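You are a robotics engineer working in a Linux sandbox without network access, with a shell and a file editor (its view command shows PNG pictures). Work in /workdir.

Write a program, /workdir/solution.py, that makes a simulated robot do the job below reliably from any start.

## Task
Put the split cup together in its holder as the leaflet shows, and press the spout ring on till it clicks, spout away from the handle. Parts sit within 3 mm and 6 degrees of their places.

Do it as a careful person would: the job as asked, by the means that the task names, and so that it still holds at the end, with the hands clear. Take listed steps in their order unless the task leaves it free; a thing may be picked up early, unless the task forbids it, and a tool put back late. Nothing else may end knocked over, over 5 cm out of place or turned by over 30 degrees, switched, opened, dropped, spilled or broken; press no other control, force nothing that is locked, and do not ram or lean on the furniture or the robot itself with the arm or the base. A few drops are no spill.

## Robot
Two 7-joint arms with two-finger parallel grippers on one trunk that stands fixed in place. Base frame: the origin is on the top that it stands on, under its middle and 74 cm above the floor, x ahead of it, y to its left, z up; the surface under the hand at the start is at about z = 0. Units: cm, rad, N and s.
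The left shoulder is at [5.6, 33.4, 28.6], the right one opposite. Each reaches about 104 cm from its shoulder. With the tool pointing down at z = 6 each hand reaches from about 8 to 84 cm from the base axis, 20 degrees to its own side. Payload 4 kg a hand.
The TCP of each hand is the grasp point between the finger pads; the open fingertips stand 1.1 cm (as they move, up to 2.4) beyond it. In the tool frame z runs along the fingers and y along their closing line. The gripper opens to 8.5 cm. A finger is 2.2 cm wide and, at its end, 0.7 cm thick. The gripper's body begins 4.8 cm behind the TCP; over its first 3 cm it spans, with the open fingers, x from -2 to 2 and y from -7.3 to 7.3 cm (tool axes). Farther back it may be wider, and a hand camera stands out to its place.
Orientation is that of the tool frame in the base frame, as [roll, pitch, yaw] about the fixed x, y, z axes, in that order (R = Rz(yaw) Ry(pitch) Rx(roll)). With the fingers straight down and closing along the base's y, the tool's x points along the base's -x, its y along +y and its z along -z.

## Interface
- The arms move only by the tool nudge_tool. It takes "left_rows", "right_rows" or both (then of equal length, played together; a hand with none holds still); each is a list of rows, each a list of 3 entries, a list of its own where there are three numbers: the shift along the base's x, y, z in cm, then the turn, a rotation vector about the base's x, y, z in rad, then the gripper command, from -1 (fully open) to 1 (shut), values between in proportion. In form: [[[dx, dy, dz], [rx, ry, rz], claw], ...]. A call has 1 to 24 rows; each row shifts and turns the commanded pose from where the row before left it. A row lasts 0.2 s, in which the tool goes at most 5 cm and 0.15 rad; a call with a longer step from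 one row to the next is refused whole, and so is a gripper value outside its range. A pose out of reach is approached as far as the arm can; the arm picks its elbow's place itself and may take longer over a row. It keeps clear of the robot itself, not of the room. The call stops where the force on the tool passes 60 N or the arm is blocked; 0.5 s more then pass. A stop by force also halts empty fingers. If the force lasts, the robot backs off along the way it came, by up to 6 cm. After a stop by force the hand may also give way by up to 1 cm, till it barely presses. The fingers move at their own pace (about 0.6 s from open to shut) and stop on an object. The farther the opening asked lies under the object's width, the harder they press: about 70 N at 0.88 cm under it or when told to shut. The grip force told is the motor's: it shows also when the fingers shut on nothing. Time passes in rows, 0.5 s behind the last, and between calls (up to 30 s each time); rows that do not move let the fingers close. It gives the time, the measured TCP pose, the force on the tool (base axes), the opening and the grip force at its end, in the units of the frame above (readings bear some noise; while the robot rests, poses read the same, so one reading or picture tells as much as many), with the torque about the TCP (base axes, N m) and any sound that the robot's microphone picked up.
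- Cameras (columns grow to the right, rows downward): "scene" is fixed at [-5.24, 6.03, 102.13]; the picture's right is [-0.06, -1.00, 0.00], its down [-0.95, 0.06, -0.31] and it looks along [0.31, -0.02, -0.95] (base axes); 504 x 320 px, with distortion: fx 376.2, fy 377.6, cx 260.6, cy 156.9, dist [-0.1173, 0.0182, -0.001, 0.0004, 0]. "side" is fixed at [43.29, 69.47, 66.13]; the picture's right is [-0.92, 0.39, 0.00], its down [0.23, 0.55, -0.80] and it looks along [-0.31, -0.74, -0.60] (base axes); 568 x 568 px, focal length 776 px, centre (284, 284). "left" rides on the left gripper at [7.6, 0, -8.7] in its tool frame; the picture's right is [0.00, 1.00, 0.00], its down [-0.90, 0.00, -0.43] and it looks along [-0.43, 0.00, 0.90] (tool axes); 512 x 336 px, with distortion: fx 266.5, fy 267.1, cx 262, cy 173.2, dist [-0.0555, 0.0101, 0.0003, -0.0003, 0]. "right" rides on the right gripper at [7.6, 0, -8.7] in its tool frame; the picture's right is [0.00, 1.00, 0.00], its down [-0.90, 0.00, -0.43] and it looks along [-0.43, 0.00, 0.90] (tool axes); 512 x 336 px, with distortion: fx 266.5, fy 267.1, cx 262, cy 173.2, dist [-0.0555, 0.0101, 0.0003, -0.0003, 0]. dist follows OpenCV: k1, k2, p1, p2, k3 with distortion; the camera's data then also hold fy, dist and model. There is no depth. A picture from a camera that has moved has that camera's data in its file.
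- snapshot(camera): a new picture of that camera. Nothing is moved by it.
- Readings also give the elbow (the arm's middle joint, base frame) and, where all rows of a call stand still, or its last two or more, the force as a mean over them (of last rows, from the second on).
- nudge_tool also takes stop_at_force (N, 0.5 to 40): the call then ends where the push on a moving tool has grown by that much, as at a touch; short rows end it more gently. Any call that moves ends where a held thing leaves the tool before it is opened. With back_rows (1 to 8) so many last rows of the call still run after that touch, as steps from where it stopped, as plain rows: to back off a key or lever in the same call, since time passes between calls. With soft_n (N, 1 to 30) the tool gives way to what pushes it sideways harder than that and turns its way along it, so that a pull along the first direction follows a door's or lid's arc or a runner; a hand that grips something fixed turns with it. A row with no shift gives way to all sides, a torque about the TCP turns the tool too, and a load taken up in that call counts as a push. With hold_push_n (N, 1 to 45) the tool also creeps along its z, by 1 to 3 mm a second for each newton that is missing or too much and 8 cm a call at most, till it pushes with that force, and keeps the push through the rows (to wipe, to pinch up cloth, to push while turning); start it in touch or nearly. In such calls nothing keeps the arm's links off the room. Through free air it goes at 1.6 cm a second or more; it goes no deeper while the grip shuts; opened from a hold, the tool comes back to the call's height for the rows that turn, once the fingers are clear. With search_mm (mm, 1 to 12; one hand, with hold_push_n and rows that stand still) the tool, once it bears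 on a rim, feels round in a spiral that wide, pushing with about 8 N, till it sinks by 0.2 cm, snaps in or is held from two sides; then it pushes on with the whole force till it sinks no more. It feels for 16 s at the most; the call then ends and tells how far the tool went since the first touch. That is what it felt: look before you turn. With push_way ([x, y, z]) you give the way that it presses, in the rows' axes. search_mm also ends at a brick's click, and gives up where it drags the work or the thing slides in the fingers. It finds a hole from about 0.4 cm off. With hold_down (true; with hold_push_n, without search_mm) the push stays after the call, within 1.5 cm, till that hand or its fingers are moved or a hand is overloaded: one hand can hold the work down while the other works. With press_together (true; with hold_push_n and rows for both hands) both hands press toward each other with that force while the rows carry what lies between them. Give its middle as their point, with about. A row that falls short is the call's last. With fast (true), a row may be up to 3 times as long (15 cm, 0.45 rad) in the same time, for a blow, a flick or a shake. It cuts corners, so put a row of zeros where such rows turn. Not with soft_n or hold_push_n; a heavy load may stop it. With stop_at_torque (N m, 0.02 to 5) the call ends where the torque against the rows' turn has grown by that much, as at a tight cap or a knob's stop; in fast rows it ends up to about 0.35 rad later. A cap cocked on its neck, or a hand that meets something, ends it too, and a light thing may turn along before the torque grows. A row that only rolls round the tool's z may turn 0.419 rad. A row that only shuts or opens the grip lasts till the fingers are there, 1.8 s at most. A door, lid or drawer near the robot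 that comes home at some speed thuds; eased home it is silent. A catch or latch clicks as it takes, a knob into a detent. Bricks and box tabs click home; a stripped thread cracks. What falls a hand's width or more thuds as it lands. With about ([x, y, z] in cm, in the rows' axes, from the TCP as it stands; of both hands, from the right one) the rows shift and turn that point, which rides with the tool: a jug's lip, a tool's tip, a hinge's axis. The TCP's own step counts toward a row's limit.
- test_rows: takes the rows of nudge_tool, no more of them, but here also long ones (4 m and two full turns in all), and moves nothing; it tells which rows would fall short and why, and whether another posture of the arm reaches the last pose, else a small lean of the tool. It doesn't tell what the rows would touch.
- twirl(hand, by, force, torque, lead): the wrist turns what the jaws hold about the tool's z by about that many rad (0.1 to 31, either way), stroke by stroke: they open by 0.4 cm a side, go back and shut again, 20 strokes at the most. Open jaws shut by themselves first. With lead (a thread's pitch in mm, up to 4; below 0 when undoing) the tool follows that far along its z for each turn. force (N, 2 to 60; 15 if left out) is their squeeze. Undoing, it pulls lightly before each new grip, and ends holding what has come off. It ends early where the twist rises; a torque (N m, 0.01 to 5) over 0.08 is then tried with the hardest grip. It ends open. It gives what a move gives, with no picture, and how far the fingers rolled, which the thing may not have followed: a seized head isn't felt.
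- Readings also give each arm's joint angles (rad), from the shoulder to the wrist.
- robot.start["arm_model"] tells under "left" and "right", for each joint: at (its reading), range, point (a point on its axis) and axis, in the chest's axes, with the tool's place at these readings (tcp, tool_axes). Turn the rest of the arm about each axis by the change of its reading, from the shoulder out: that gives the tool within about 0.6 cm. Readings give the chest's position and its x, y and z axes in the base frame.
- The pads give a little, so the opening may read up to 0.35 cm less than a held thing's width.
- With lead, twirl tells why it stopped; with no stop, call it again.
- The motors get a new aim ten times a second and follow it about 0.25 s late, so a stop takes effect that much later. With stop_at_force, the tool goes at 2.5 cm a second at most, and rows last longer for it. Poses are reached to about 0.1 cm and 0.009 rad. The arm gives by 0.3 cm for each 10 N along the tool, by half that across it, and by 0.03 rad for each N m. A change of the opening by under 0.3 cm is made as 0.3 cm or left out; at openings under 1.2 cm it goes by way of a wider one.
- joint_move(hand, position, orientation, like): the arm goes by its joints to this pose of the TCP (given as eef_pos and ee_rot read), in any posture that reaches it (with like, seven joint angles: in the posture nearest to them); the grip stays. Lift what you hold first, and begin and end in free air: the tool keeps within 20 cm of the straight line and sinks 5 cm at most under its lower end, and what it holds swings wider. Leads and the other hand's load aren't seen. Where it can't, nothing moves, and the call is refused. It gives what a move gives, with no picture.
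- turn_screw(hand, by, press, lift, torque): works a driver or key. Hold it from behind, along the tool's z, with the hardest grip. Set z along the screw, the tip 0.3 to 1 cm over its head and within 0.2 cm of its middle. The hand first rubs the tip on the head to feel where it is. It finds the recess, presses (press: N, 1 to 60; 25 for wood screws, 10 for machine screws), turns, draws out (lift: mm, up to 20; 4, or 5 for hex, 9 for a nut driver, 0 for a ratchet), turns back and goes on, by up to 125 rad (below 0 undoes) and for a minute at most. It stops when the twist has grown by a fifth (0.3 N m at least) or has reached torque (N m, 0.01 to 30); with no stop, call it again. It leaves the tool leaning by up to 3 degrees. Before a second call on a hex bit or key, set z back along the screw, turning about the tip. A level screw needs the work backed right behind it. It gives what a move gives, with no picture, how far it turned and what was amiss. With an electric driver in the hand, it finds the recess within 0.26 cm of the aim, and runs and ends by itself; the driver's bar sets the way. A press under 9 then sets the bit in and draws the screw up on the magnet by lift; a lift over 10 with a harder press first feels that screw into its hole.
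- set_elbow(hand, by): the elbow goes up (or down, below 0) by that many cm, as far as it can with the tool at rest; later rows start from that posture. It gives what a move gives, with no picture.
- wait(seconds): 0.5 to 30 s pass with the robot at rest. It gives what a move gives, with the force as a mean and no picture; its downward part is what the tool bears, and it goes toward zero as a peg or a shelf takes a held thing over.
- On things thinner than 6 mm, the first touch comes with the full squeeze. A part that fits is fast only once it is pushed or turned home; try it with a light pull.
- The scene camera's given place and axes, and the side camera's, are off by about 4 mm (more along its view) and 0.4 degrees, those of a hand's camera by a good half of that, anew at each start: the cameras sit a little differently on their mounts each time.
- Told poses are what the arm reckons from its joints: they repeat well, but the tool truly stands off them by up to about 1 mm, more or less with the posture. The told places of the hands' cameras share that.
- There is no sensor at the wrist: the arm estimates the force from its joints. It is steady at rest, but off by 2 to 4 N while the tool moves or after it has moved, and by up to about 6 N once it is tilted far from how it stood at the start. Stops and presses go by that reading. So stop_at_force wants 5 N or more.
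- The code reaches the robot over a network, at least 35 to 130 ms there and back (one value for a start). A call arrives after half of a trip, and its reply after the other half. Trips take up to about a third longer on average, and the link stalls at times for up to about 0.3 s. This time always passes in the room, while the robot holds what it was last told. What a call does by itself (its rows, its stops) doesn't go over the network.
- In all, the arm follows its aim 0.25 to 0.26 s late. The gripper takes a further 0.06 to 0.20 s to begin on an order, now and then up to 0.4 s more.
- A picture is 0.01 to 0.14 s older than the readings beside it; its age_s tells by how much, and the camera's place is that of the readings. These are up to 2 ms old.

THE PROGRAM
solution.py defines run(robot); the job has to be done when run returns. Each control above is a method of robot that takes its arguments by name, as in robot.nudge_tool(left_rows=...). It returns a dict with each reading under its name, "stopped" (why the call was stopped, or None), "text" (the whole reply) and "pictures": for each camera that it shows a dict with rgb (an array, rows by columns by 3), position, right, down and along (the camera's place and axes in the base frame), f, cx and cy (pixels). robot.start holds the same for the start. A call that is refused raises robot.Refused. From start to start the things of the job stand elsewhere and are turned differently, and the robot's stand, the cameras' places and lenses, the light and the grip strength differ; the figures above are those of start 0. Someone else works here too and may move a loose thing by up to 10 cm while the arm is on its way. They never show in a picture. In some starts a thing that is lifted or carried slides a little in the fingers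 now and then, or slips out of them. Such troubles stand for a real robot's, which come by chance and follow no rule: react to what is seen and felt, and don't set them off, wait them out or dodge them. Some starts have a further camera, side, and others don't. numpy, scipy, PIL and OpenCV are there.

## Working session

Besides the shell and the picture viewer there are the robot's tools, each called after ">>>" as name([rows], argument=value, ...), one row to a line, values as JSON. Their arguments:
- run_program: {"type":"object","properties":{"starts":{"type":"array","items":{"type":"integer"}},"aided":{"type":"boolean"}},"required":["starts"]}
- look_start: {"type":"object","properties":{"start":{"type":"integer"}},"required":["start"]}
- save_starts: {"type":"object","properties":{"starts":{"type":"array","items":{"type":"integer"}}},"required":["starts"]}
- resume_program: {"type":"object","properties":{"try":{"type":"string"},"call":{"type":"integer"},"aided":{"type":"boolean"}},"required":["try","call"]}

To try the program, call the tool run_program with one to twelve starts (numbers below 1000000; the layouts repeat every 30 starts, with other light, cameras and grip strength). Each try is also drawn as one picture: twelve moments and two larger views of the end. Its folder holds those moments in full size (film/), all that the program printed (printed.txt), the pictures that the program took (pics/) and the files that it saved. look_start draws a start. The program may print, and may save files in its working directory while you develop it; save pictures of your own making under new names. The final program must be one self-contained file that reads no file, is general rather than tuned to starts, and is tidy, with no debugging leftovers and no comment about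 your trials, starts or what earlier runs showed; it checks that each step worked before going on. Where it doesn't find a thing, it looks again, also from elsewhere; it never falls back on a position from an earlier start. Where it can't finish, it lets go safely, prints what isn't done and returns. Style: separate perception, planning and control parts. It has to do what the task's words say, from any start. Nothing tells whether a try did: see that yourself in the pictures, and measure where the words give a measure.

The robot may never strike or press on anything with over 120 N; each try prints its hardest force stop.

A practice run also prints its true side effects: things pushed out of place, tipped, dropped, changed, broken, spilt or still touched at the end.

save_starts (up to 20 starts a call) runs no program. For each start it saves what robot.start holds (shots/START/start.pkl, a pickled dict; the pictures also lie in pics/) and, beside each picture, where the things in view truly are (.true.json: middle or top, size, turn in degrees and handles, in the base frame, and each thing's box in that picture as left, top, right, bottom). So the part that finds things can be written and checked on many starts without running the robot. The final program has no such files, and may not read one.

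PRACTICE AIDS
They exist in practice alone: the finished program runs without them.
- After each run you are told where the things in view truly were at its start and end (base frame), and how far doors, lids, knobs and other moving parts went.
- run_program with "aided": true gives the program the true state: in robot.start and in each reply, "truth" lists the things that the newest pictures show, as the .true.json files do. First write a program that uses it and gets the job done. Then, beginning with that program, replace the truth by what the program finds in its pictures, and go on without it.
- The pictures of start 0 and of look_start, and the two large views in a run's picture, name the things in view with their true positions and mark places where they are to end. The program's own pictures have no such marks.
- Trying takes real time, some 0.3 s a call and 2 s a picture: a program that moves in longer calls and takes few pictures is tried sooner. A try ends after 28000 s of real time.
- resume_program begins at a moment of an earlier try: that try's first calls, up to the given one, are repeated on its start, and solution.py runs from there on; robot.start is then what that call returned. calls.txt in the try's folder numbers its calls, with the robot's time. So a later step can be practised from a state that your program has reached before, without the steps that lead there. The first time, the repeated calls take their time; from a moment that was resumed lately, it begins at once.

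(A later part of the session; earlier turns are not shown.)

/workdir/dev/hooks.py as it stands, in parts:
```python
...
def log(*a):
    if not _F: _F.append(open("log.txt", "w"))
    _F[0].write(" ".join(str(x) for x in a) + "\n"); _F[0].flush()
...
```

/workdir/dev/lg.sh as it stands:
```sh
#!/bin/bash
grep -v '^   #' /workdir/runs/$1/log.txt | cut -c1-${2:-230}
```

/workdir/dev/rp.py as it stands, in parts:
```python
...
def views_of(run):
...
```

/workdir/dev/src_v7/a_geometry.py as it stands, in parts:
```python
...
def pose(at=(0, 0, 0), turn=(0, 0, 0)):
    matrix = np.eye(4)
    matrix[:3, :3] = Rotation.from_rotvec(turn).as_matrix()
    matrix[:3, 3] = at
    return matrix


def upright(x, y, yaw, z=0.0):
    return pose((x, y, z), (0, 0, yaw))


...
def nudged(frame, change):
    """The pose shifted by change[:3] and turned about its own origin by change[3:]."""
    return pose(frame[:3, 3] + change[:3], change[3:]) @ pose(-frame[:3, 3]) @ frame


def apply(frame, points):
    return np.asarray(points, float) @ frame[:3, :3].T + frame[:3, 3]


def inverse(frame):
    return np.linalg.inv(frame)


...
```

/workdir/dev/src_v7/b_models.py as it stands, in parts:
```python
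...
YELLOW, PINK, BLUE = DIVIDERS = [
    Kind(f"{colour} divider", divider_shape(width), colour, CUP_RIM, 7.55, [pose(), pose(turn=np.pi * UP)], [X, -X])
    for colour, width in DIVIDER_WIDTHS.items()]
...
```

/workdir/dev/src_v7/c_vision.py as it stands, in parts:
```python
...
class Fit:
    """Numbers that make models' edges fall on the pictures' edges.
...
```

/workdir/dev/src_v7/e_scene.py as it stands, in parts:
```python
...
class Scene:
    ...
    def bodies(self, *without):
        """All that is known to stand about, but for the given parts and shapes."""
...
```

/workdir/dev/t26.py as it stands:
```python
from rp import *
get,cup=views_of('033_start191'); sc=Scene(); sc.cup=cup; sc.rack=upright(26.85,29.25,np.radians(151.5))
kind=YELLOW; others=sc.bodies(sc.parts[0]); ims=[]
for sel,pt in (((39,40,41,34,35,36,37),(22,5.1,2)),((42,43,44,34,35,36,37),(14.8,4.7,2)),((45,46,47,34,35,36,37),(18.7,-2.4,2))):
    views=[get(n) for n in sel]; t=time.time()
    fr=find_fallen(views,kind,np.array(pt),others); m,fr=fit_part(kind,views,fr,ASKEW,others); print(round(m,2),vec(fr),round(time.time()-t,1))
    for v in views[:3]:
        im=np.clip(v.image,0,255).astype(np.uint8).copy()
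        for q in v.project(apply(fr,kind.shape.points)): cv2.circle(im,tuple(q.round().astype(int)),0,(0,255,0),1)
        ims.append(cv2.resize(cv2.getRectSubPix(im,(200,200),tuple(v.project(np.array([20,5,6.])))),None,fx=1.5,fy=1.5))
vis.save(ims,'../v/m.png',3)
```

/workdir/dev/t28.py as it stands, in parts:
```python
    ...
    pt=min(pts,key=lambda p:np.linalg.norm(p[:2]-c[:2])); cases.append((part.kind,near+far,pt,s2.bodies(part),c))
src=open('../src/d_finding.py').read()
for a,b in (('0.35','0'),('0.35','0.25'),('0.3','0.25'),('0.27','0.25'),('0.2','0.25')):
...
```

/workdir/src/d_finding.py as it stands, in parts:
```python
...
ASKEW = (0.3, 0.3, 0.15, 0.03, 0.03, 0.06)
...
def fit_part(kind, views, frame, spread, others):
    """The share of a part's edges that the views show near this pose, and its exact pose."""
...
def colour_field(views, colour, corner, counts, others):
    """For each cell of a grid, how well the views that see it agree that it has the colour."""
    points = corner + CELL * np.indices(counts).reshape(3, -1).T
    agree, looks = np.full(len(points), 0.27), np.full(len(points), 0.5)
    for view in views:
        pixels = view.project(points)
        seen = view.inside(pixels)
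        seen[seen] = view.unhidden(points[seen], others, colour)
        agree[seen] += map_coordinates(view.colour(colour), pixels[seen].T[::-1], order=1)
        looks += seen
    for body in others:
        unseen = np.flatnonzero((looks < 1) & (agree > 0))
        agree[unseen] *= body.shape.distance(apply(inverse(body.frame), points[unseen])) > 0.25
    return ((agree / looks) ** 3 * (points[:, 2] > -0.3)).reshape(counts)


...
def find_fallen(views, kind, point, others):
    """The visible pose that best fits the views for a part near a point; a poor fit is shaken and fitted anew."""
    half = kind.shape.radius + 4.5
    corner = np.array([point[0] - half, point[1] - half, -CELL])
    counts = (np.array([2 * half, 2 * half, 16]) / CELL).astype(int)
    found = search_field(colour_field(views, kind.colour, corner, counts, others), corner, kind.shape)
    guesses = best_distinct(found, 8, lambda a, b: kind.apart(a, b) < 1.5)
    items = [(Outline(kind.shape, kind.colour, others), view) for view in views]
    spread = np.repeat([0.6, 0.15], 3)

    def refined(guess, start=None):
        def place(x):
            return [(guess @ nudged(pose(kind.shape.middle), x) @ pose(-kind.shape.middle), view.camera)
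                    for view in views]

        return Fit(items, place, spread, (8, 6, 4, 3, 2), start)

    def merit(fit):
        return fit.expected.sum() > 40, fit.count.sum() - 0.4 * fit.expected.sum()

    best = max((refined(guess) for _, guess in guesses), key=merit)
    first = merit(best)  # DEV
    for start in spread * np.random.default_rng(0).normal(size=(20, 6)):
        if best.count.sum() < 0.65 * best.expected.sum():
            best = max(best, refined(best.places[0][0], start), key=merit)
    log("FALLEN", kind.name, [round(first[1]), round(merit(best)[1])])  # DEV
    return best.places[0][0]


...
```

```bash
cd /workdir; cat > /tmp/e.py <<'EOF'
from ed import sub
s=open('src/d_finding.py').read()
a=s.index('    spread = np.repeat([0.6, 0.15], 3)\n'); b=s.index('    log("FALLEN"')
s=s[:a]+'''    spread, middle = np.repeat([0.6, 0.15], 3), pose(kind.shape.middle)

    def moved(frame, change):
        return frame @ nudged(middle, change) @ inverse(middle)

    def refined(guess):
        return Fit(items, lambda x: [(moved(guess, x), view.camera) for view in views], spread, (8, 6, 4, 3, 2))

    def merit(fit):
        return fit.expected.sum() > 40, fit.count.sum() - 0.4 * fit.expected.sum()

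    best = max((refined(guess) for _, guess in guesses), key=merit)
    first = merit(best)  # DEV
    shakes = spread * np.random.default_rng(0).normal(size=(26, 6))
    shakes[:12:2, 3] += np.pi / 2 * np.array([1, 2, 3, 1, 2, 3])
    for shake in shakes:
        if best.count.sum() < 0.65 * best.expected.sum():
            best = max(best, refined(moved(best.places[0][0], shake)), key=merit)
'''+s[b:]
s=s.replace('len(points), 0.27)','len(points), 0.3)')
open('src/d_finding.py','w').write(s)
EOF
PYTHONPATH=dev python3 /tmp/e.py; cd dev; python3 t26.py; python3 t16.py 2>&1 | cut -c1-200 | awk '{print}' | grep -E "^(9|11|14|15|16|21|23|24|25) "; python3 - <<'EOF'
from rp import *
get,cup=views_of('032_start140'); sc=Scene(); sc.cup=cup; sc.rack=upright(26.3,24.0,np.radians(7))
kind=YELLOW; point=np.array([25,10,1.]); others=sc.bodies(sc.parts[0])
for sel in ((19,20,21,14,15,16,17),(22,23,24,14,15,16,17),(19,20,21)):
    views=[get(n) for n in sel]; fr=find_fallen(views,kind,point,others); m,fr=fit_part(kind,views,fr,ASKEW,others); print(round(m,2),apply(fr,kind.shape.middle).round(1))
EOF
```

```text
FALLEN yellow divider [7, 143]
0.55 [ 19.83   1.34   6.52 -67.68   4.15   6.21] 16.2
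FALLEN yellow divider [204, 213]
0.65 [ 19.79   1.3    6.5  -67.56   4.67   6.42] 14.6
FALLEN yellow divider [-39, 67]
0.46 [  19.65    1.11    6.5    -8.49  -96.92 -142.71] 15.8
9 014_start47/drop5.pkl handle [ 15.2 -38.2   2.2] 90 0 tr [0.2] | 0.84 err [ 0.1 -0.2  0.4] tilt 88 [135, 135] 0.1 4.0
11 014_start48/drop5.pkl handle [ 30.  -12.9   1. ] 90 3 tr [0.3] | 0.62 err [ 0.  0. -0.] tilt 91 [501, 495] 0.1 23.1
14 014_start49/drop5.pkl handle [14.2 11.4  1. ] 90 3 tr [0.3] | 0.64 err [ 0.1 -0.1 -0. ] tilt 91 [488, 422] 0.1 21.0
15 014_start50/drop2.pkl pink divider [24.7 10.4 10.3] 51 3 tr [1.6, 10.5, 5.9, 55.3] | 0.84 err [ 0. -0.  0.] tilt 50 [372, 372] 0.0 7.8
16 014_start50/drop4.pkl blue divider [23.5 20.8  5.5] 67 3 tr [4.2] | 0.80 err [ 0.1 -0.   0.2] tilt 68 [235, 235] 0.0 6.5
21 014_start52/drop1.pkl pink divider [29.1 12.   1.9] 76 3 tr [0.2] | 0.75 err [-0.2 -0.1 -0.1] tilt 74 [304, 304] 0.0 9.5
23 014_start52/drop5.pkl handle [45.3 -2.3  1. ] 90 3 tr [0.2] | 0.65 err [-0.   0.  -0.1] tilt 92 [351, 337] 0.1 25.4
24 014_start53/drop2.pkl pink divider [24.1  4.3  8.3] 69 3 tr [22.9, 3.7, 10.5, 5.2] | 0.53 err [-0.1  0.2 -0. ] tilt 67 [96, 86] 0.0 19.8
25 014_start53/drop3.pkl blue divider [30.6 16.8  2.7] 85 3 tr [0.2] | 0.74 err [-0.1  0.1 -0.1] tilt 86 [300, 300] 0.0 7.1
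FALLEN yellow divider [-63, 100]
0.52 [24.6  9.4  8.2]
FALLEN yellow divider [-34, 114]
0.55 [24.6  9.4  8.1]
FALLEN yellow divider [-34, 93]
0.62 [24.7  9.4  8.2]
```

```bash
cd /workdir; sed -n '/^def find_fallen/,/^def settled/p' src/d_finding.py; cd dev; python3 t9.py $(seq 0 29) | grep -c NONE; cd ..; dev/build.sh; grep -c WILLDROP solution.py
```

```text
def find_fallen(views, kind, point, others):
    """The visible pose that best fits the views for a part near a point; a poor fit is shaken and fitted anew."""
    half = kind.shape.radius + 4.5
    corner = np.array([point[0] - half, point[1] - half, -CELL])
    counts = (np.array([2 * half, 2 * half, 16]) / CELL).astype(int)
    found = search_field(colour_field(views, kind.colour, corner, counts, others), corner, kind.shape)
    guesses = best_distinct(found, 8, lambda a, b: kind.apart(a, b) < 1.5)
    items = [(Outline(kind.shape, kind.colour, others), view) for view in views]
    spread, middle = np.repeat([0.6, 0.15], 3), pose(kind.shape.middle)

    def moved(frame, change):
        return frame @ nudged(middle, change) @ inverse(middle)

    def refined(guess):
        return Fit(items, lambda x: [(moved(guess, x), view.camera) for view in views], spread, (8, 6, 4, 3, 2))

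    def merit(fit):
        return fit.expected.sum() > 40, fit.count.sum() - 0.4 * fit.expected.sum()

    best = max((refined(guess) for _, guess in guesses), key=merit)
    first = merit(best)  # DEV
    shakes = spread * np.random.default_rng(0).normal(size=(26, 6))
    shakes[:12:2, 3] += np.pi / 2 * np.array([1, 2, 3, 1, 2, 3])
    for shake in shakes:
        if best.count.sum() < 0.65 * best.expected.sum():
            best = max(best, refined(moved(best.places[0][0], shake)), key=merit)
    log("FALLEN", kind.name, [round(first[1]), round(merit(best)[1])])  # DEV
    return best.places[0][0]


def settled(kind, frame):
0
2170 solution.py
0
```

>>> run_program(starts=[302,304,311,312,313,320,308,309,319,328,306,326])

```text
start 302: the program ran to its end; ended at 519 s after 327 calls; force stops 0; side effects: none; picture: runs/034_start302/film.png
truly, at the start (base frame, cm): medium divider middle [14.1, 20.1, 5.4], turned -175.0 degrees; narrow divider middle [7.7, 19.5, 5.4], turned -175.0 degrees; wide divider middle [17.2, 20.4, 5.4], turned -175.0 degrees; medium divider middle [20.4, 20.7, 5.4], turned -175.0 degrees; narrow divider middle [10.9, 19.8, 5.4], turned -175.0 degrees; cup handle middle [8.1, 2.0, 2.4], turned 177.0 degrees; spout ring middle [27.3, -11.9, 1.2], turned 39.0 degrees; cup leaflet middle [48.0, 5.0, 13.3], turned -89.0 degrees; split cup middle [20.0, 4.4, 4.6], turned -180.0 degrees; divider rack middle [14.1, 20.1, 1.3], turned -85.0 degrees
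truly, at the end (base frame, cm): medium divider middle [18.5, 5.0, 5.8], turned 179.0 degrees; narrow divider middle [17.0, 5.0, 5.8], turned 179.0 degrees; wide divider middle [20.0, 5.0, 5.8], turned 179.0 degrees; medium divider middle [21.5, 5.0, 5.8], turned -1.0 degrees; narrow divider middle [23.1, 4.9, 5.8], turned 179.0 degrees; cup handle middle [20.0, -2.3, 5.2], turned 179.0 degrees; spout ring middle [20.1, 5.8, 9.0], turned -180.0 degrees
The cup is assembled.

start 304: the program ran to its end; ended at 466 s after 305 calls; force stops 0; side effects: none; picture: runs/034_start304/film.png
truly, at the start (base frame, cm): medium divider middle [26.2, 22.2, 5.4], turned 155.0 degrees; narrow divider middle [20.4, 25.0, 5.4], turned 155.0 degrees; wide divider middle [29.1, 20.9, 5.4], turned 155.0 degrees; medium divider middle [32.0, 19.5, 5.4], turned 155.0 degrees; narrow divider middle [23.3, 23.6, 5.4], turned 155.0 degrees; cup handle middle [9.2, 4.0, 2.4], turned 152.0 degrees; spout ring middle [34.5, -28.1, 1.2], turned -178.0 degrees; cup leaflet middle [48.6, 9.2, 13.3], turned -90.0 degrees; split cup middle [20.0, 4.4, 4.6], turned -180.0 degrees; divider rack middle [26.2, 22.2, 1.3], turned -115.0 degrees
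truly, at the end (base frame, cm): medium divider middle [18.5, 5.0, 5.8], turned 0.0 degrees; narrow divider middle [17.1, 5.0, 5.8], turned 180.0 degrees; wide divider middle [20.0, 5.0, 5.8], turned 0.0 degrees; medium divider middle [21.6, 5.0, 5.8], turned 180.0 degrees; narrow divider middle [23.1, 4.9, 5.8], turned 0.0 degrees; cup handle middle [20.0, -2.3, 5.2], turned 180.0 degrees; spout ring middle [20.0, 5.8, 9.0], turned -180.0 degrees; divider rack middle [26.2, 22.2, 1.3], turned -115.0 degrees
The cup is assembled.

start 311: the program ran to its end; ended at 426 s after 282 calls; force stops 0; side effects: none; picture: runs/034_start311/film.png
truly, at the start (base frame, cm): medium divider middle [26.8, 29.2, 5.4], turned 151.0 degrees; narrow divider middle [21.2, 32.2, 5.4], turned 151.0 degrees; wide divider middle [29.6, 27.6, 5.4], turned 151.0 degrees; medium divider middle [32.4, 26.1, 5.4], turned 151.0 degrees; narrow divider middle [24.0, 30.7, 5.4], turned 151.0 degrees; cup handle middle [4.8, -10.5, 2.4], turned -36.0 degrees; spout ring middle [28.2, -13.1, 1.2], turned -26.0 degrees; cup leaflet middle [49.6, 5.8, 13.3], turned -91.0 degrees; split cup middle [20.0, 4.4, 4.6], turned -180.0 degrees; divider rack middle [26.8, 29.2, 1.3], turned -119.0 degrees
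truly, at the end (base frame, cm): medium divider middle [18.5, 5.0, 5.8], turned 179.0 degrees; narrow divider middle [17.1, 5.1, 5.8], turned 179.0 degrees; wide divider middle [20.1, 5.1, 5.8], turned 179.0 degrees; medium divider middle [21.5, 5.0, 5.8], turned 179.0 degrees; narrow divider middle [23.0, 5.0, 5.8], turned 179.0 degrees; cup handle middle [20.0, -2.3, 5.2], turned 179.0 degrees; spout ring middle [20.0, 5.8, 9.0], turned -180.0 degrees; divider rack middle [26.8, 29.2, 1.3], turned -119.0 degrees
The cup is assembled.

start 312: the program ran to its end; ended at 434 s after 279 calls; force stops 0; side effects: none; picture: runs/034_start312/film.png
truly, at the start (base frame, cm): medium divider middle [22.8, 27.0, 5.4], turned 167.0 degrees; narrow divider middle [16.5, 28.4, 5.4], turned 167.0 degrees; wide divider middle [25.9, 26.3, 5.4], turned 167.0 degrees; medium divider middle [29.0, 25.6, 5.4], turned 167.0 degrees; narrow divider middle [19.7, 27.7, 5.4], turned 167.0 degrees; cup handle middle [19.9, -3.2, 2.4], turned -19.0 degrees; spout ring middle [20.7, -19.6, 1.2], turned -84.0 degrees; cup leaflet middle [49.7, -10.1, 13.3], turned -94.0 degrees; split cup middle [30.0, -0.6, 4.6], turned -180.0 degrees; divider rack middle [22.8, 27.0, 1.3], turned -103.0 degrees
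truly, at the end (base frame, cm): medium divider middle [28.5, 0.0, 5.8], turned -180.0 degrees; narrow divider middle [27.0, -0.1, 5.8], turned -180.0 degrees; wide divider middle [30.0, 0.0, 5.8], turned -180.0 degrees; medium divider middle [31.6, 0.0, 5.8], turned -180.0 degrees; narrow divider middle [33.0, 0.0, 5.8], turned -180.0 degrees; cup handle middle [30.0, -7.3, 5.2], turned -180.0 degrees; spout ring middle [30.0, 0.8, 9.0], turned 180.0 degrees; divider rack middle [23.1, 26.9, 1.3], turned -103.0 degrees
The cup is assembled.

start 313: the program ran to its end; ended at 657 s after 403 calls; force stops 0; side effects: none; picture: runs/034_start313/film.png
truly, at the start (base frame, cm): medium divider middle [24.3, 26.4, 5.4], turned 141.0 degrees; narrow divider middle [19.3, 30.5, 5.4], turned 141.0 degrees; wide divider middle [26.7, 24.4, 5.4], turned 141.0 degrees; medium divider middle [29.2, 22.4, 5.4], turned 141.0 degrees; narrow divider middle [21.8, 28.4, 5.4], turned 141.0 degrees; cup handle middle [12.9, 0.7, 2.4], turned 179.0 degrees; spout ring middle [33.7, -22.4, 1.2], turned -2.0 degrees; split cup middle [30.0, 4.4, 4.6], turned -180.0 degrees; cup leaflet middle [50.9, 15.1, 13.3], turned -99.0 degrees; divider rack middle [24.3, 26.4, 1.3], turned -129.0 degrees
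truly, at the end (base frame, cm): medium divider middle [28.5, 4.9, 5.8], turned 180.0 degrees; narrow divider middle [27.0, 4.9, 5.8], turned 180.0 degrees; wide divider middle [30.0, 5.0, 5.8], turned 180.0 degrees; medium divider middle [31.5, 5.0, 5.8], turned 0.0 degrees; narrow divider middle [33.0, 5.0, 5.8], turned 179.0 degrees; cup handle middle [30.0, -2.3, 5.2], turned 180.0 degrees; spout ring middle [30.0, 5.8, 9.0], turned -179.0 degrees; divider rack middle [24.3, 26.4, 1.3], turned -129.0 degrees; cup leaflet middle [50.9, 15.1, 13.3], turned -99.0 degrees
Trouble: the spout ring is not where it was.
The cup is assembled.

start 320: the program ran to its end; ended at 509 s after 329 calls; force stops 0; side effects: none; picture: runs/034_start320/film.png
truly, at the start (base frame, cm): medium divider middle [26.3, 24.0, 5.4], turned -173.0 degrees; narrow divider middle [19.9, 23.2, 5.4], turned -173.0 degrees; wide divider middle [29.4, 24.4, 5.4], turned -173.0 degrees; medium divider middle [32.6, 24.8, 5.4], turned -173.0 degrees; narrow divider middle [23.1, 23.6, 5.4], turned -173.0 degrees; cup handle middle [13.1, 10.9, 2.4], turned -58.0 degrees; spout ring middle [32.3, -5.7, 1.2], turned -96.0 degrees; cup leaflet middle [55.6, 15.1, 13.3], turned -90.0 degrees; split cup middle [25.0, 9.4, 4.6], turned -180.0 degrees; divider rack middle [26.3, 24.0, 1.3], turned -83.0 degrees
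truly, at the end (base frame, cm): medium divider middle [23.5, 10.0, 5.8], turned 179.0 degrees; narrow divider middle [22.0, 10.1, 5.8], turned 179.0 degrees; wide divider middle [25.1, 10.0, 5.8], turned 179.0 degrees; medium divider middle [26.5, 10.0, 5.8], turned 179.0 degrees; narrow divider middle [28.0, 9.9, 5.8], turned 179.0 degrees; cup handle middle [24.9, 2.7, 5.2], turned 179.0 degrees; spout ring middle [25.0, 10.8, 9.0], turned -180.0 degrees; divider rack middle [26.3, 24.0, 1.3], turned -83.0 degrees; cup leaflet middle [55.6, 15.1, 13.3], turned -90.0 degrees
Trouble: the spout ring slipped out of the fingers.
The cup is assembled.

start 308: the program ran to its end; ended at 442 s after 278 calls; force stops 0; side effects: none; picture: runs/034_start308/film.png
truly, at the start (base frame, cm): medium divider middle [22.6, 20.2, 5.4], turned 166.0 degrees; narrow divider middle [16.4, 21.7, 5.4], turned 166.0 degrees; wide divider middle [25.7, 19.4, 5.4], turned 166.0 degrees; medium divider middle [28.8, 18.7, 5.4], turned 166.0 degrees; narrow divider middle [19.5, 21.0, 5.4], turned 166.0 degrees; cup handle middle [28.1, -18.0, 2.4], turned -76.0 degrees; spout ring middle [7.3, -16.7, 1.2], turned 66.0 degrees; cup leaflet middle [53.9, 1.8, 13.3], turned -85.0 degrees; split cup middle [25.0, -0.6, 4.6], turned -180.0 degrees; divider rack middle [22.6, 20.2, 1.3], turned -104.0 degrees
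truly, at the end (base frame, cm): medium divider middle [23.5, 0.0, 5.8], turned 0.0 degrees; narrow divider middle [22.0, 0.1, 5.8], turned -180.0 degrees; wide divider middle [25.0, 0.1, 5.8], turned 0.0 degrees; medium divider middle [26.5, 0.1, 5.8], turned 0.0 degrees; narrow divider middle [28.0, 0.1, 5.8], turned 0.0 degrees; cup handle middle [25.1, -7.2, 5.2], turned -179.0 degrees; spout ring middle [25.0, 0.9, 9.0], turned -180.0 degrees; divider rack middle [22.6, 20.2, 1.3], turned -104.0 degrees
The cup is assembled.

start 309: the program ran to its end; ended at 578 s after 379 calls; force stops 0; side effects: none; picture: runs/034_start309/film.png
truly, at the start (base frame, cm): medium divider middle [23.1, 29.7, 5.4], turned -161.0 degrees; narrow divider middle [17.1, 27.7, 5.4], turned -161.0 degrees; wide divider middle [26.1, 30.7, 5.4], turned -161.0 degrees; medium divider middle [29.2, 31.8, 5.4], turned -161.0 degrees; narrow divider middle [20.1, 28.7, 5.4], turned -161.0 degrees; cup handle middle [22.4, -8.2, 2.4], turned -81.0 degrees; spout ring middle [31.3, -27.4, 1.2], turned 41.0 degrees; cup leaflet middle [48.2, 9.7, 13.3], turned -82.0 degrees; split cup middle [25.0, 4.4, 4.6], turned -180.0 degrees; divider rack middle [23.1, 29.7, 1.3], turned -71.0 degrees
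truly, at the end (base frame, cm): medium divider middle [23.5, 5.0, 5.8], turned -180.0 degrees; narrow divider middle [22.1, 5.1, 5.8], turned -180.0 degrees; wide divider middle [25.0, 5.1, 5.8], turned -180.0 degrees; medium divider middle [26.5, 5.0, 5.8], turned -180.0 degrees; narrow divider middle [28.1, 5.0, 5.8], turned -180.0 degrees; cup handle middle [25.0, -2.3, 5.2], turned -180.0 degrees; spout ring middle [25.0, 5.8, 9.0], turned 179.0 degrees; divider rack middle [23.1, 29.7, 1.3], turned -71.0 degrees
Trouble: the handle is not seen in the fingers.
The cup is assembled.

start 319: the program ran to its end; ended at 448 s after 297 calls; force stops 0; side effects: none; picture: runs/034_start319/film.png
truly, at the start (base frame, cm): medium divider middle [35.2, 21.1, 5.4], turned 154.0 degrees; narrow divider middle [29.4, 24.0, 5.4], turned 154.0 degrees; wide divider middle [38.0, 19.7, 5.4], turned 154.0 degrees; medium divider middle [40.9, 18.3, 5.4], turned 154.0 degrees; narrow divider middle [32.3, 22.5, 5.4], turned 154.0 degrees; cup handle middle [14.0, 0.9, 2.4], turned 80.0 degrees; spout ring middle [33.5, -23.8, 1.2], turned -76.0 degrees; split cup middle [30.0, -0.6, 4.6], turned -180.0 degrees; cup leaflet middle [57.8, -6.2, 13.3], turned -92.0 degrees; divider rack middle [35.2, 21.1, 1.3], turned -116.0 degrees
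truly, at the end (base frame, cm): medium divider middle [28.6, 0.0, 5.8], turned -180.0 degrees; narrow divider middle [33.0, 0.1, 5.8], turned -180.0 degrees; wide divider middle [30.1, 0.0, 5.8], turned -180.0 degrees; medium divider middle [31.5, 0.0, 5.8], turned -180.0 degrees; narrow divider middle [27.0, 0.0, 5.8], turned -180.0 degrees; cup handle middle [30.1, -7.3, 5.2], turned -180.0 degrees; spout ring middle [30.0, 0.8, 9.0], turned -179.0 degrees; divider rack middle [35.1, 21.1, 1.3], turned -116.0 degrees
The cup is assembled.

start 328: the program ran to its end; ended at 1829 s after 922 calls; force stops 0; side effects: none; picture: runs/034_start328/film.png
truly, at the start (base frame, cm): medium divider middle [21.7, 18.0, 5.4], turned -168.0 degrees; narrow divider middle [15.4, 16.7, 5.4], turned -168.0 degrees; wide divider middle [24.8, 18.7, 5.4], turned -168.0 degrees; medium divider middle [27.9, 19.3, 5.4], turned -168.0 degrees; narrow divider middle [18.5, 17.4, 5.4], turned -168.0 degrees; cup handle middle [3.0, -19.4, 2.4], turned 144.0 degrees; spout ring middle [26.2, -20.9, 1.2], turned -124.0 degrees; cup leaflet middle [48.4, 7.3, 13.3], turned -85.0 degrees; split cup middle [20.0, -0.6, 4.6], turned -180.0 degrees; divider rack middle [21.7, 18.0, 1.3], turned -78.0 degrees
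truly, at the end (base frame, cm): medium divider middle [18.4, 0.1, 5.8], turned 180.0 degrees; narrow divider middle [22.9, 0.0, 5.8], turned 180.0 degrees; wide divider middle [19.9, 0.1, 5.8], turned 180.0 degrees; medium divider middle [21.5, 0.1, 5.8], turned 180.0 degrees; narrow divider middle [16.9, 0.1, 5.8], turned 180.0 degrees; cup handle middle [-5.0, -22.2, 1.0], turned 164.0 degrees; spout ring middle [26.2, -20.9, 1.2], turned -124.0 degrees
Trouble: the blue divider slipped out of the fingers.
Trouble: the handle slipped out of the fingers.
Trouble: the handle is not seen where it was left.
Trouble: the handle is not seen where it was left.
Trouble: no hand can take the handle.
Trouble: no handle is in sight.
Trouble: no handle is in sight.
Trouble: no handle is in sight.
Trouble: no handle is in sight.
Stopped: 8 attempts failed.
Not in place: handle, spout ring.

start 306: the program ran to its end; ended at 431 s after 295 calls; force stops 0; side effects: none; picture: runs/034_start306/film.png
truly, at the start (base frame, cm): medium divider middle [23.6, 29.3, 5.4], turned -176.0 degrees; narrow divider middle [17.2, 28.9, 5.4], turned -176.0 degrees; wide divider middle [26.8, 29.5, 5.4], turned -176.0 degrees; medium divider middle [30.0, 29.7, 5.4], turned -176.0 degrees; narrow divider middle [20.4, 29.1, 5.4], turned -176.0 degrees; cup handle middle [24.0, -11.0, 2.4], turned -96.0 degrees; spout ring middle [29.2, -28.6, 1.2], turned -133.0 degrees; cup leaflet middle [50.1, -6.4, 13.3], turned -92.0 degrees; split cup middle [25.0, 4.4, 4.6], turned -180.0 degrees
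truly, at the end (base frame, cm): medium divider middle [23.5, 5.1, 5.8], turned 179.0 degrees; narrow divider middle [22.0, 5.0, 5.8], turned 179.0 degrees; wide divider middle [25.0, 5.0, 5.8], turned 179.0 degrees; medium divider middle [26.5, 5.0, 5.8], turned 179.0 degrees; narrow divider middle [28.0, 5.0, 5.8], turned 179.0 degrees; cup handle middle [24.9, -2.2, 5.2], turned 179.0 degrees; spout ring middle [25.0, 5.9, 9.0], turned -180.0 degrees; divider rack middle [23.5, 29.3, 1.3], turned -86.0 degrees
The cup is assembled.

start 326: the program ran to its end; ended at 495 s after 304 calls; force stops 0; side effects: none; picture: runs/034_start326/film.png
truly, at the start (base frame, cm): medium divider middle [9.2, 14.7, 5.4], turned 172.0 degrees; narrow divider middle [2.9, 15.5, 5.4], turned 172.0 degrees; wide divider middle [12.4, 14.2, 5.4], turned 172.0 degrees; medium divider middle [15.6, 13.8, 5.4], turned 172.0 degrees; narrow divider middle [6.0, 15.1, 5.4], turned 172.0 degrees; cup handle middle [22.7, -12.9, 2.4], turned 88.0 degrees; spout ring middle [27.8, -29.2, 1.2], turned -73.0 degrees; cup leaflet middle [41.0, 6.7, 13.3], turned -79.0 degrees; split cup middle [15.0, -0.6, 4.6], turned -180.0 degrees; divider rack middle [9.2, 14.7, 1.3], turned -98.0 degrees
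truly, at the end (base frame, cm): medium divider middle [13.5, 0.1, 5.8], turned 180.0 degrees; narrow divider middle [12.0, 0.0, 5.8], turned 0.0 degrees; wide divider middle [15.0, 0.0, 5.8], turned 180.0 degrees; medium divider middle [16.5, 0.0, 5.8], turned 180.0 degrees; narrow divider middle [18.0, 0.1, 5.8], turned 180.0 degrees; cup handle middle [15.0, -7.3, 5.2], turned 180.0 degrees; spout ring middle [15.0, 0.8, 9.0], turned -180.0 degrees
The cup is assembled.
```

```bash
cd /workdir; bash dev/lg.sh 034_start328 220 | grep -v -E '^(AIM|OFF|ENTRY|DOWN|SPOUT)' | sed -n '/^PLAN.*handle/,$p' | head -90; grep -l leant runs/034*/log.txt; grep -h -B1 -A1 "not seen in the fingers" runs/034_start309/log.txt | cut -c1-250
```

```text
PLAN left 0.72 handle [  3.   -19.26  -0.24   0.01  -0.04 144.89] grip 1.45 4.0 0.0 tilt 0.4 0.4 to [20.  -7.3  5.2]
FOLLOW handle [0.95] [  2.93 -19.31  -0.23   0.01  -0.04 143.68] was [  3.   -19.26  -0.24   0.01  -0.04 144.89]
FOLLOW handle [0.94] [  2.97 -19.27  -0.22   0.01  -0.04 143.9 ] was [  2.93 -19.31  -0.23   0.01  -0.04 143.68]
GRIP [ 0.04  0.05 -0.05  0.27 -0.09  0.17] 1.51 [-0.3  0.2  0.4]
TROUBLE the handle slipped out of the fingers
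LOOKS 4 of 4
TRACES handle [[-1.1, -27.3, 2.0]] [  2.56 -19.85  24.51]
LOOKS 2 of 2
FALLEN handle [403, 403]
FOUND handle 0.89 [  -0.61  -25.48    2.25  -18.05 -118.94  116.81] askew
SCENE [('yellow divider', array([20.03,  0.03, -0.04])), ('pink divider', array([18.53,  0.03, -0.04])), ('pink divider', array([21.53,  0.03, -0.04])), ('blue divider', array([23.03,  0.03, -0.04])), ('blue divider', ar
PLAN left -10.41 handle [  -0.61  -25.48    2.25  -18.05 -118.94  116.81] grip 0.0 0.0 0.0 tilt 0.45 0.45 to [-11.9 -17.2   2.2]
FOLLOW handle [0.85] [  -0.61  -25.41    2.17  -15.06 -122.35  116.14] was [  -0.61  -25.48    2.25  -18.05 -118.94  116.81]
FOLLOW handle [0.81] [  -0.61  -25.53    2.14  -17.81 -117.74  117.94] was [  -0.61  -25.41    2.17  -15.06 -122.35  116.14]
PARKFAIL False
LOOKS 3 of 3
FALLEN handle [-132, -54]
FOUND handle 0.31 [-10.44 -23.38  11.28 -19.29  39.85 -90.52] askew
TROUBLE the handle is not seen where it was left
LOOKS 3 of 4
TRACES handle [[-0.5, -27.1, 2.0]] [-11.213 -14.871   2.25 ]
LOOKS 2 of 2
FALLEN handle [407, 407]
FOUND handle 0.85 [ -1.55 -29.84   2.16 -88.95  14.15 -13.74] askew
SCENE [('yellow divider', array([20.03,  0.03, -0.04])), ('pink divider', array([18.53,  0.03, -0.04])), ('pink divider', array([21.53,  0.03, -0.04])), ('blue divider', array([23.03,  0.03, -0.04])), ('blue divider', ar
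PLAN left -9.97 handle [ -1.55 -29.84   2.16 -88.95  14.15 -13.74] grip 0.0 0.0 0.0 tilt 0.45 0.45 to [-13.8 -20.1   2.2]
FOLLOW handle [0.95] [ -1.56 -29.88   2.14 -89.41  14.23 -13.65] was [ -1.55 -29.84   2.16 -88.95  14.15 -13.74]
FOLLOW handle [0.86] [ -1.57 -29.88   2.15 -89.2   14.26 -13.47] was [ -1.56 -29.88   2.14 -89.41  14.23 -13.65]
PARKFAIL False
LOOKS 3 of 3
FALLEN handle [-131, -127]
FOUND handle 0.24 [ -20.42  -16.32    0.11   31.25 -112.45  101.56] askew
TROUBLE the handle is not seen where it was left
LOOKS 3 of 4
TRACES handle [[0.1, -26.5, 2.0]] [-14.538 -22.335   2.157]
LOOKS 2 of 2
FALLEN handle [498, 498]
FOUND handle 0.8 [ -0.29 -24.72   0.88  78.27  67.12 -86.26] flat
SCENE [('yellow divider', array([20.03,  0.03, -0.04])), ('pink divider', array([18.53,  0.03, -0.04])), ('pink divider', array([21.53,  0.03, -0.04])), ('blue divider', array([23.03,  0.03, -0.04])), ('blue divider', ar
PLAN left -9.62 handle [ -0.29 -24.72   0.88  78.27  67.12 -86.26] grip 0.0 0.0 0.0 tilt 0.45 0.45 to [-11.6 -16.4   0.9]
FOLLOW handle [0.98] [ -0.29 -24.78   0.88  78.1   67.23 -86.1 ] was [ -0.29 -24.72   0.88  78.27  67.12 -86.26]
FOLLOW handle [0.88] [ -0.3  -24.73   0.86  78.19  67.17 -86.18] was [ -0.29 -24.78   0.88  78.1   67.23 -86.1 ]
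PARKFAIL False
LOOKS 3 of 3
FALLEN handle [10, 381]
FOUND handle 0.82 [ -5.67 -24.47   0.87 -82.85 -55.16 -75.05] flat
TROUBLE no hand can take the handle
LOOKS 4 of 4
TRACES handle [] [ -5.669 -24.471   0.868]
LOOKS 3 of 3
ATGOAL 0.0 [-0.  0.  0. -0. -0. -0.]
FALLEN handle [-20, -17]
FOUND handle 0.0 [ 20.02  -7.27   2.75  -0.01   0.   179.96] askew
SCENE [('yellow divider', array([20.03,  0.03, -0.04])), ('pink divider', array([18.53,  0.03, -0.04])), ('pink divider', array([21.53,  0.03, -0.04])), ('blue divider', array([23.03,  0.03, -0.04])), ('blue divider', ar
LOOKS 5 of 5
TRACES handle [] [ -5.669 -24.471   0.868]
LOOKS 3 of 3
ATGOAL 0.0 [-0.  0.  0. -0. -0. -0.]
FALLEN handle [-30, -19]
FOUND handle 0.0 [ 20.02  -7.27   2.75  -0.01   0.   179.96] askew
SCENE [('yellow divider', array([20.03,  0.03, -0.04])), ('pink divider', array([18.53,  0.03, -0.04])), ('pink divider', array([21.53,  0.03, -0.04])), ('blue divider', array([23.03,  0.03, -0.04])), ('blue divider', ar
TROUBLE no handle is in sight
LOOKS 4 of 4
TRACES handle [] [ -5.669 -24.471   0.868]
LOOKS 3 of 3
ATGOAL 0.0 [-0.  0.  0. -0. -0. -0.]
FALLEN handle [-20, -20]
FOUND handle 0.0 [ 20.02  -7.27   2.75  -0.01   0.   179.96] askew
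SCENE [('yellow divider', array([20.03,  0.03, -0.04])), ('pink divider', array([18.53,  0.03, -0.04])), ('pink divider', array([21.53,  0.03, -0.04])), ('blue divider', array([23.03,  0.03, -0.04])), ('blue divider', ar
LOOKS 5 of 5
TRACES handle [] [ -5.669 -24.471   0.868]
LOOKS 3 of 3
ATGOAL 0.0 [-0.  0.  0. -0. -0. -0.]
FALLEN handle [-43, -43]
FOUND handle 0.0 [ 20.02  -7.27   2.75  -0.01   0.   179.96] askew
SCENE [('yellow divider', array([20.03,  0.03, -0.04])), ('pink divider', array([18.53,  0.03, -0.04])), ('pink divider', array([21.53,  0.03, -0.04])), ('blue divider', array([23.03,  0.03, -0.04])), ('blue divider', ar
TROUBLE no handle is in sight
LOOKS 4 of 4
TRACES handle [] [ -5.669 -24.471   0.868]
LOOKS 3 of 3
ATGOAL 0.0 [-0.  0.  0. -0. -0. -0.]
FALLEN handle [-19, -18]
FOUND handle 0.0 [ 20.02  -7.27   2.75  -0.01   0.   179.96] askew
SCENE [('yellow divider', array([20.03,  0.03, -0.04])), ('pink divider', array([18.53,  0.03, -0.04])), ('pink divider', array([21.53,  0.03, -0.04])), ('blue divider', array([23.03,  0.03, -0.04])), ('blue divider', ar
LOOKS 5 of 5
TRACES handle [] [ -5.669 -24.471   0.868]
LOOKS 3 of 3
ATGOAL 0.0 [-0.  0.  0. -0. -0. -0.]
FALLEN handle [-37, -37]
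FOUND handle 0.0 [ 20.02  -7.27   2.75  -0.01   0.   179.96] askew
AIM [ -0.04  -7.45   8.2    0.     0.06 179.21] x [ 0.035  0.009 -0.007  0.     0.    -0.    -0.016 -0.004  0.026 -0.001 -0.011  0.013] [1.   0.   0.31] [84  0 36] 0 -0.25
TROUBLE the handle is not seen in the fingers
   #251 t366.9 left n13 d[ 0.  0. 10.] g1.00  -> [24.92, -2.26, 22.82] [-3.134, -0.091, -1.583] F[0.2, 0.3, -0.2] T[0.04, -0.09, 0.14] w1.49 q[0.4, 0.4, -0.8, 1.8, 0.3, 1.0, 0.2] e[20, 28, 68] 
```

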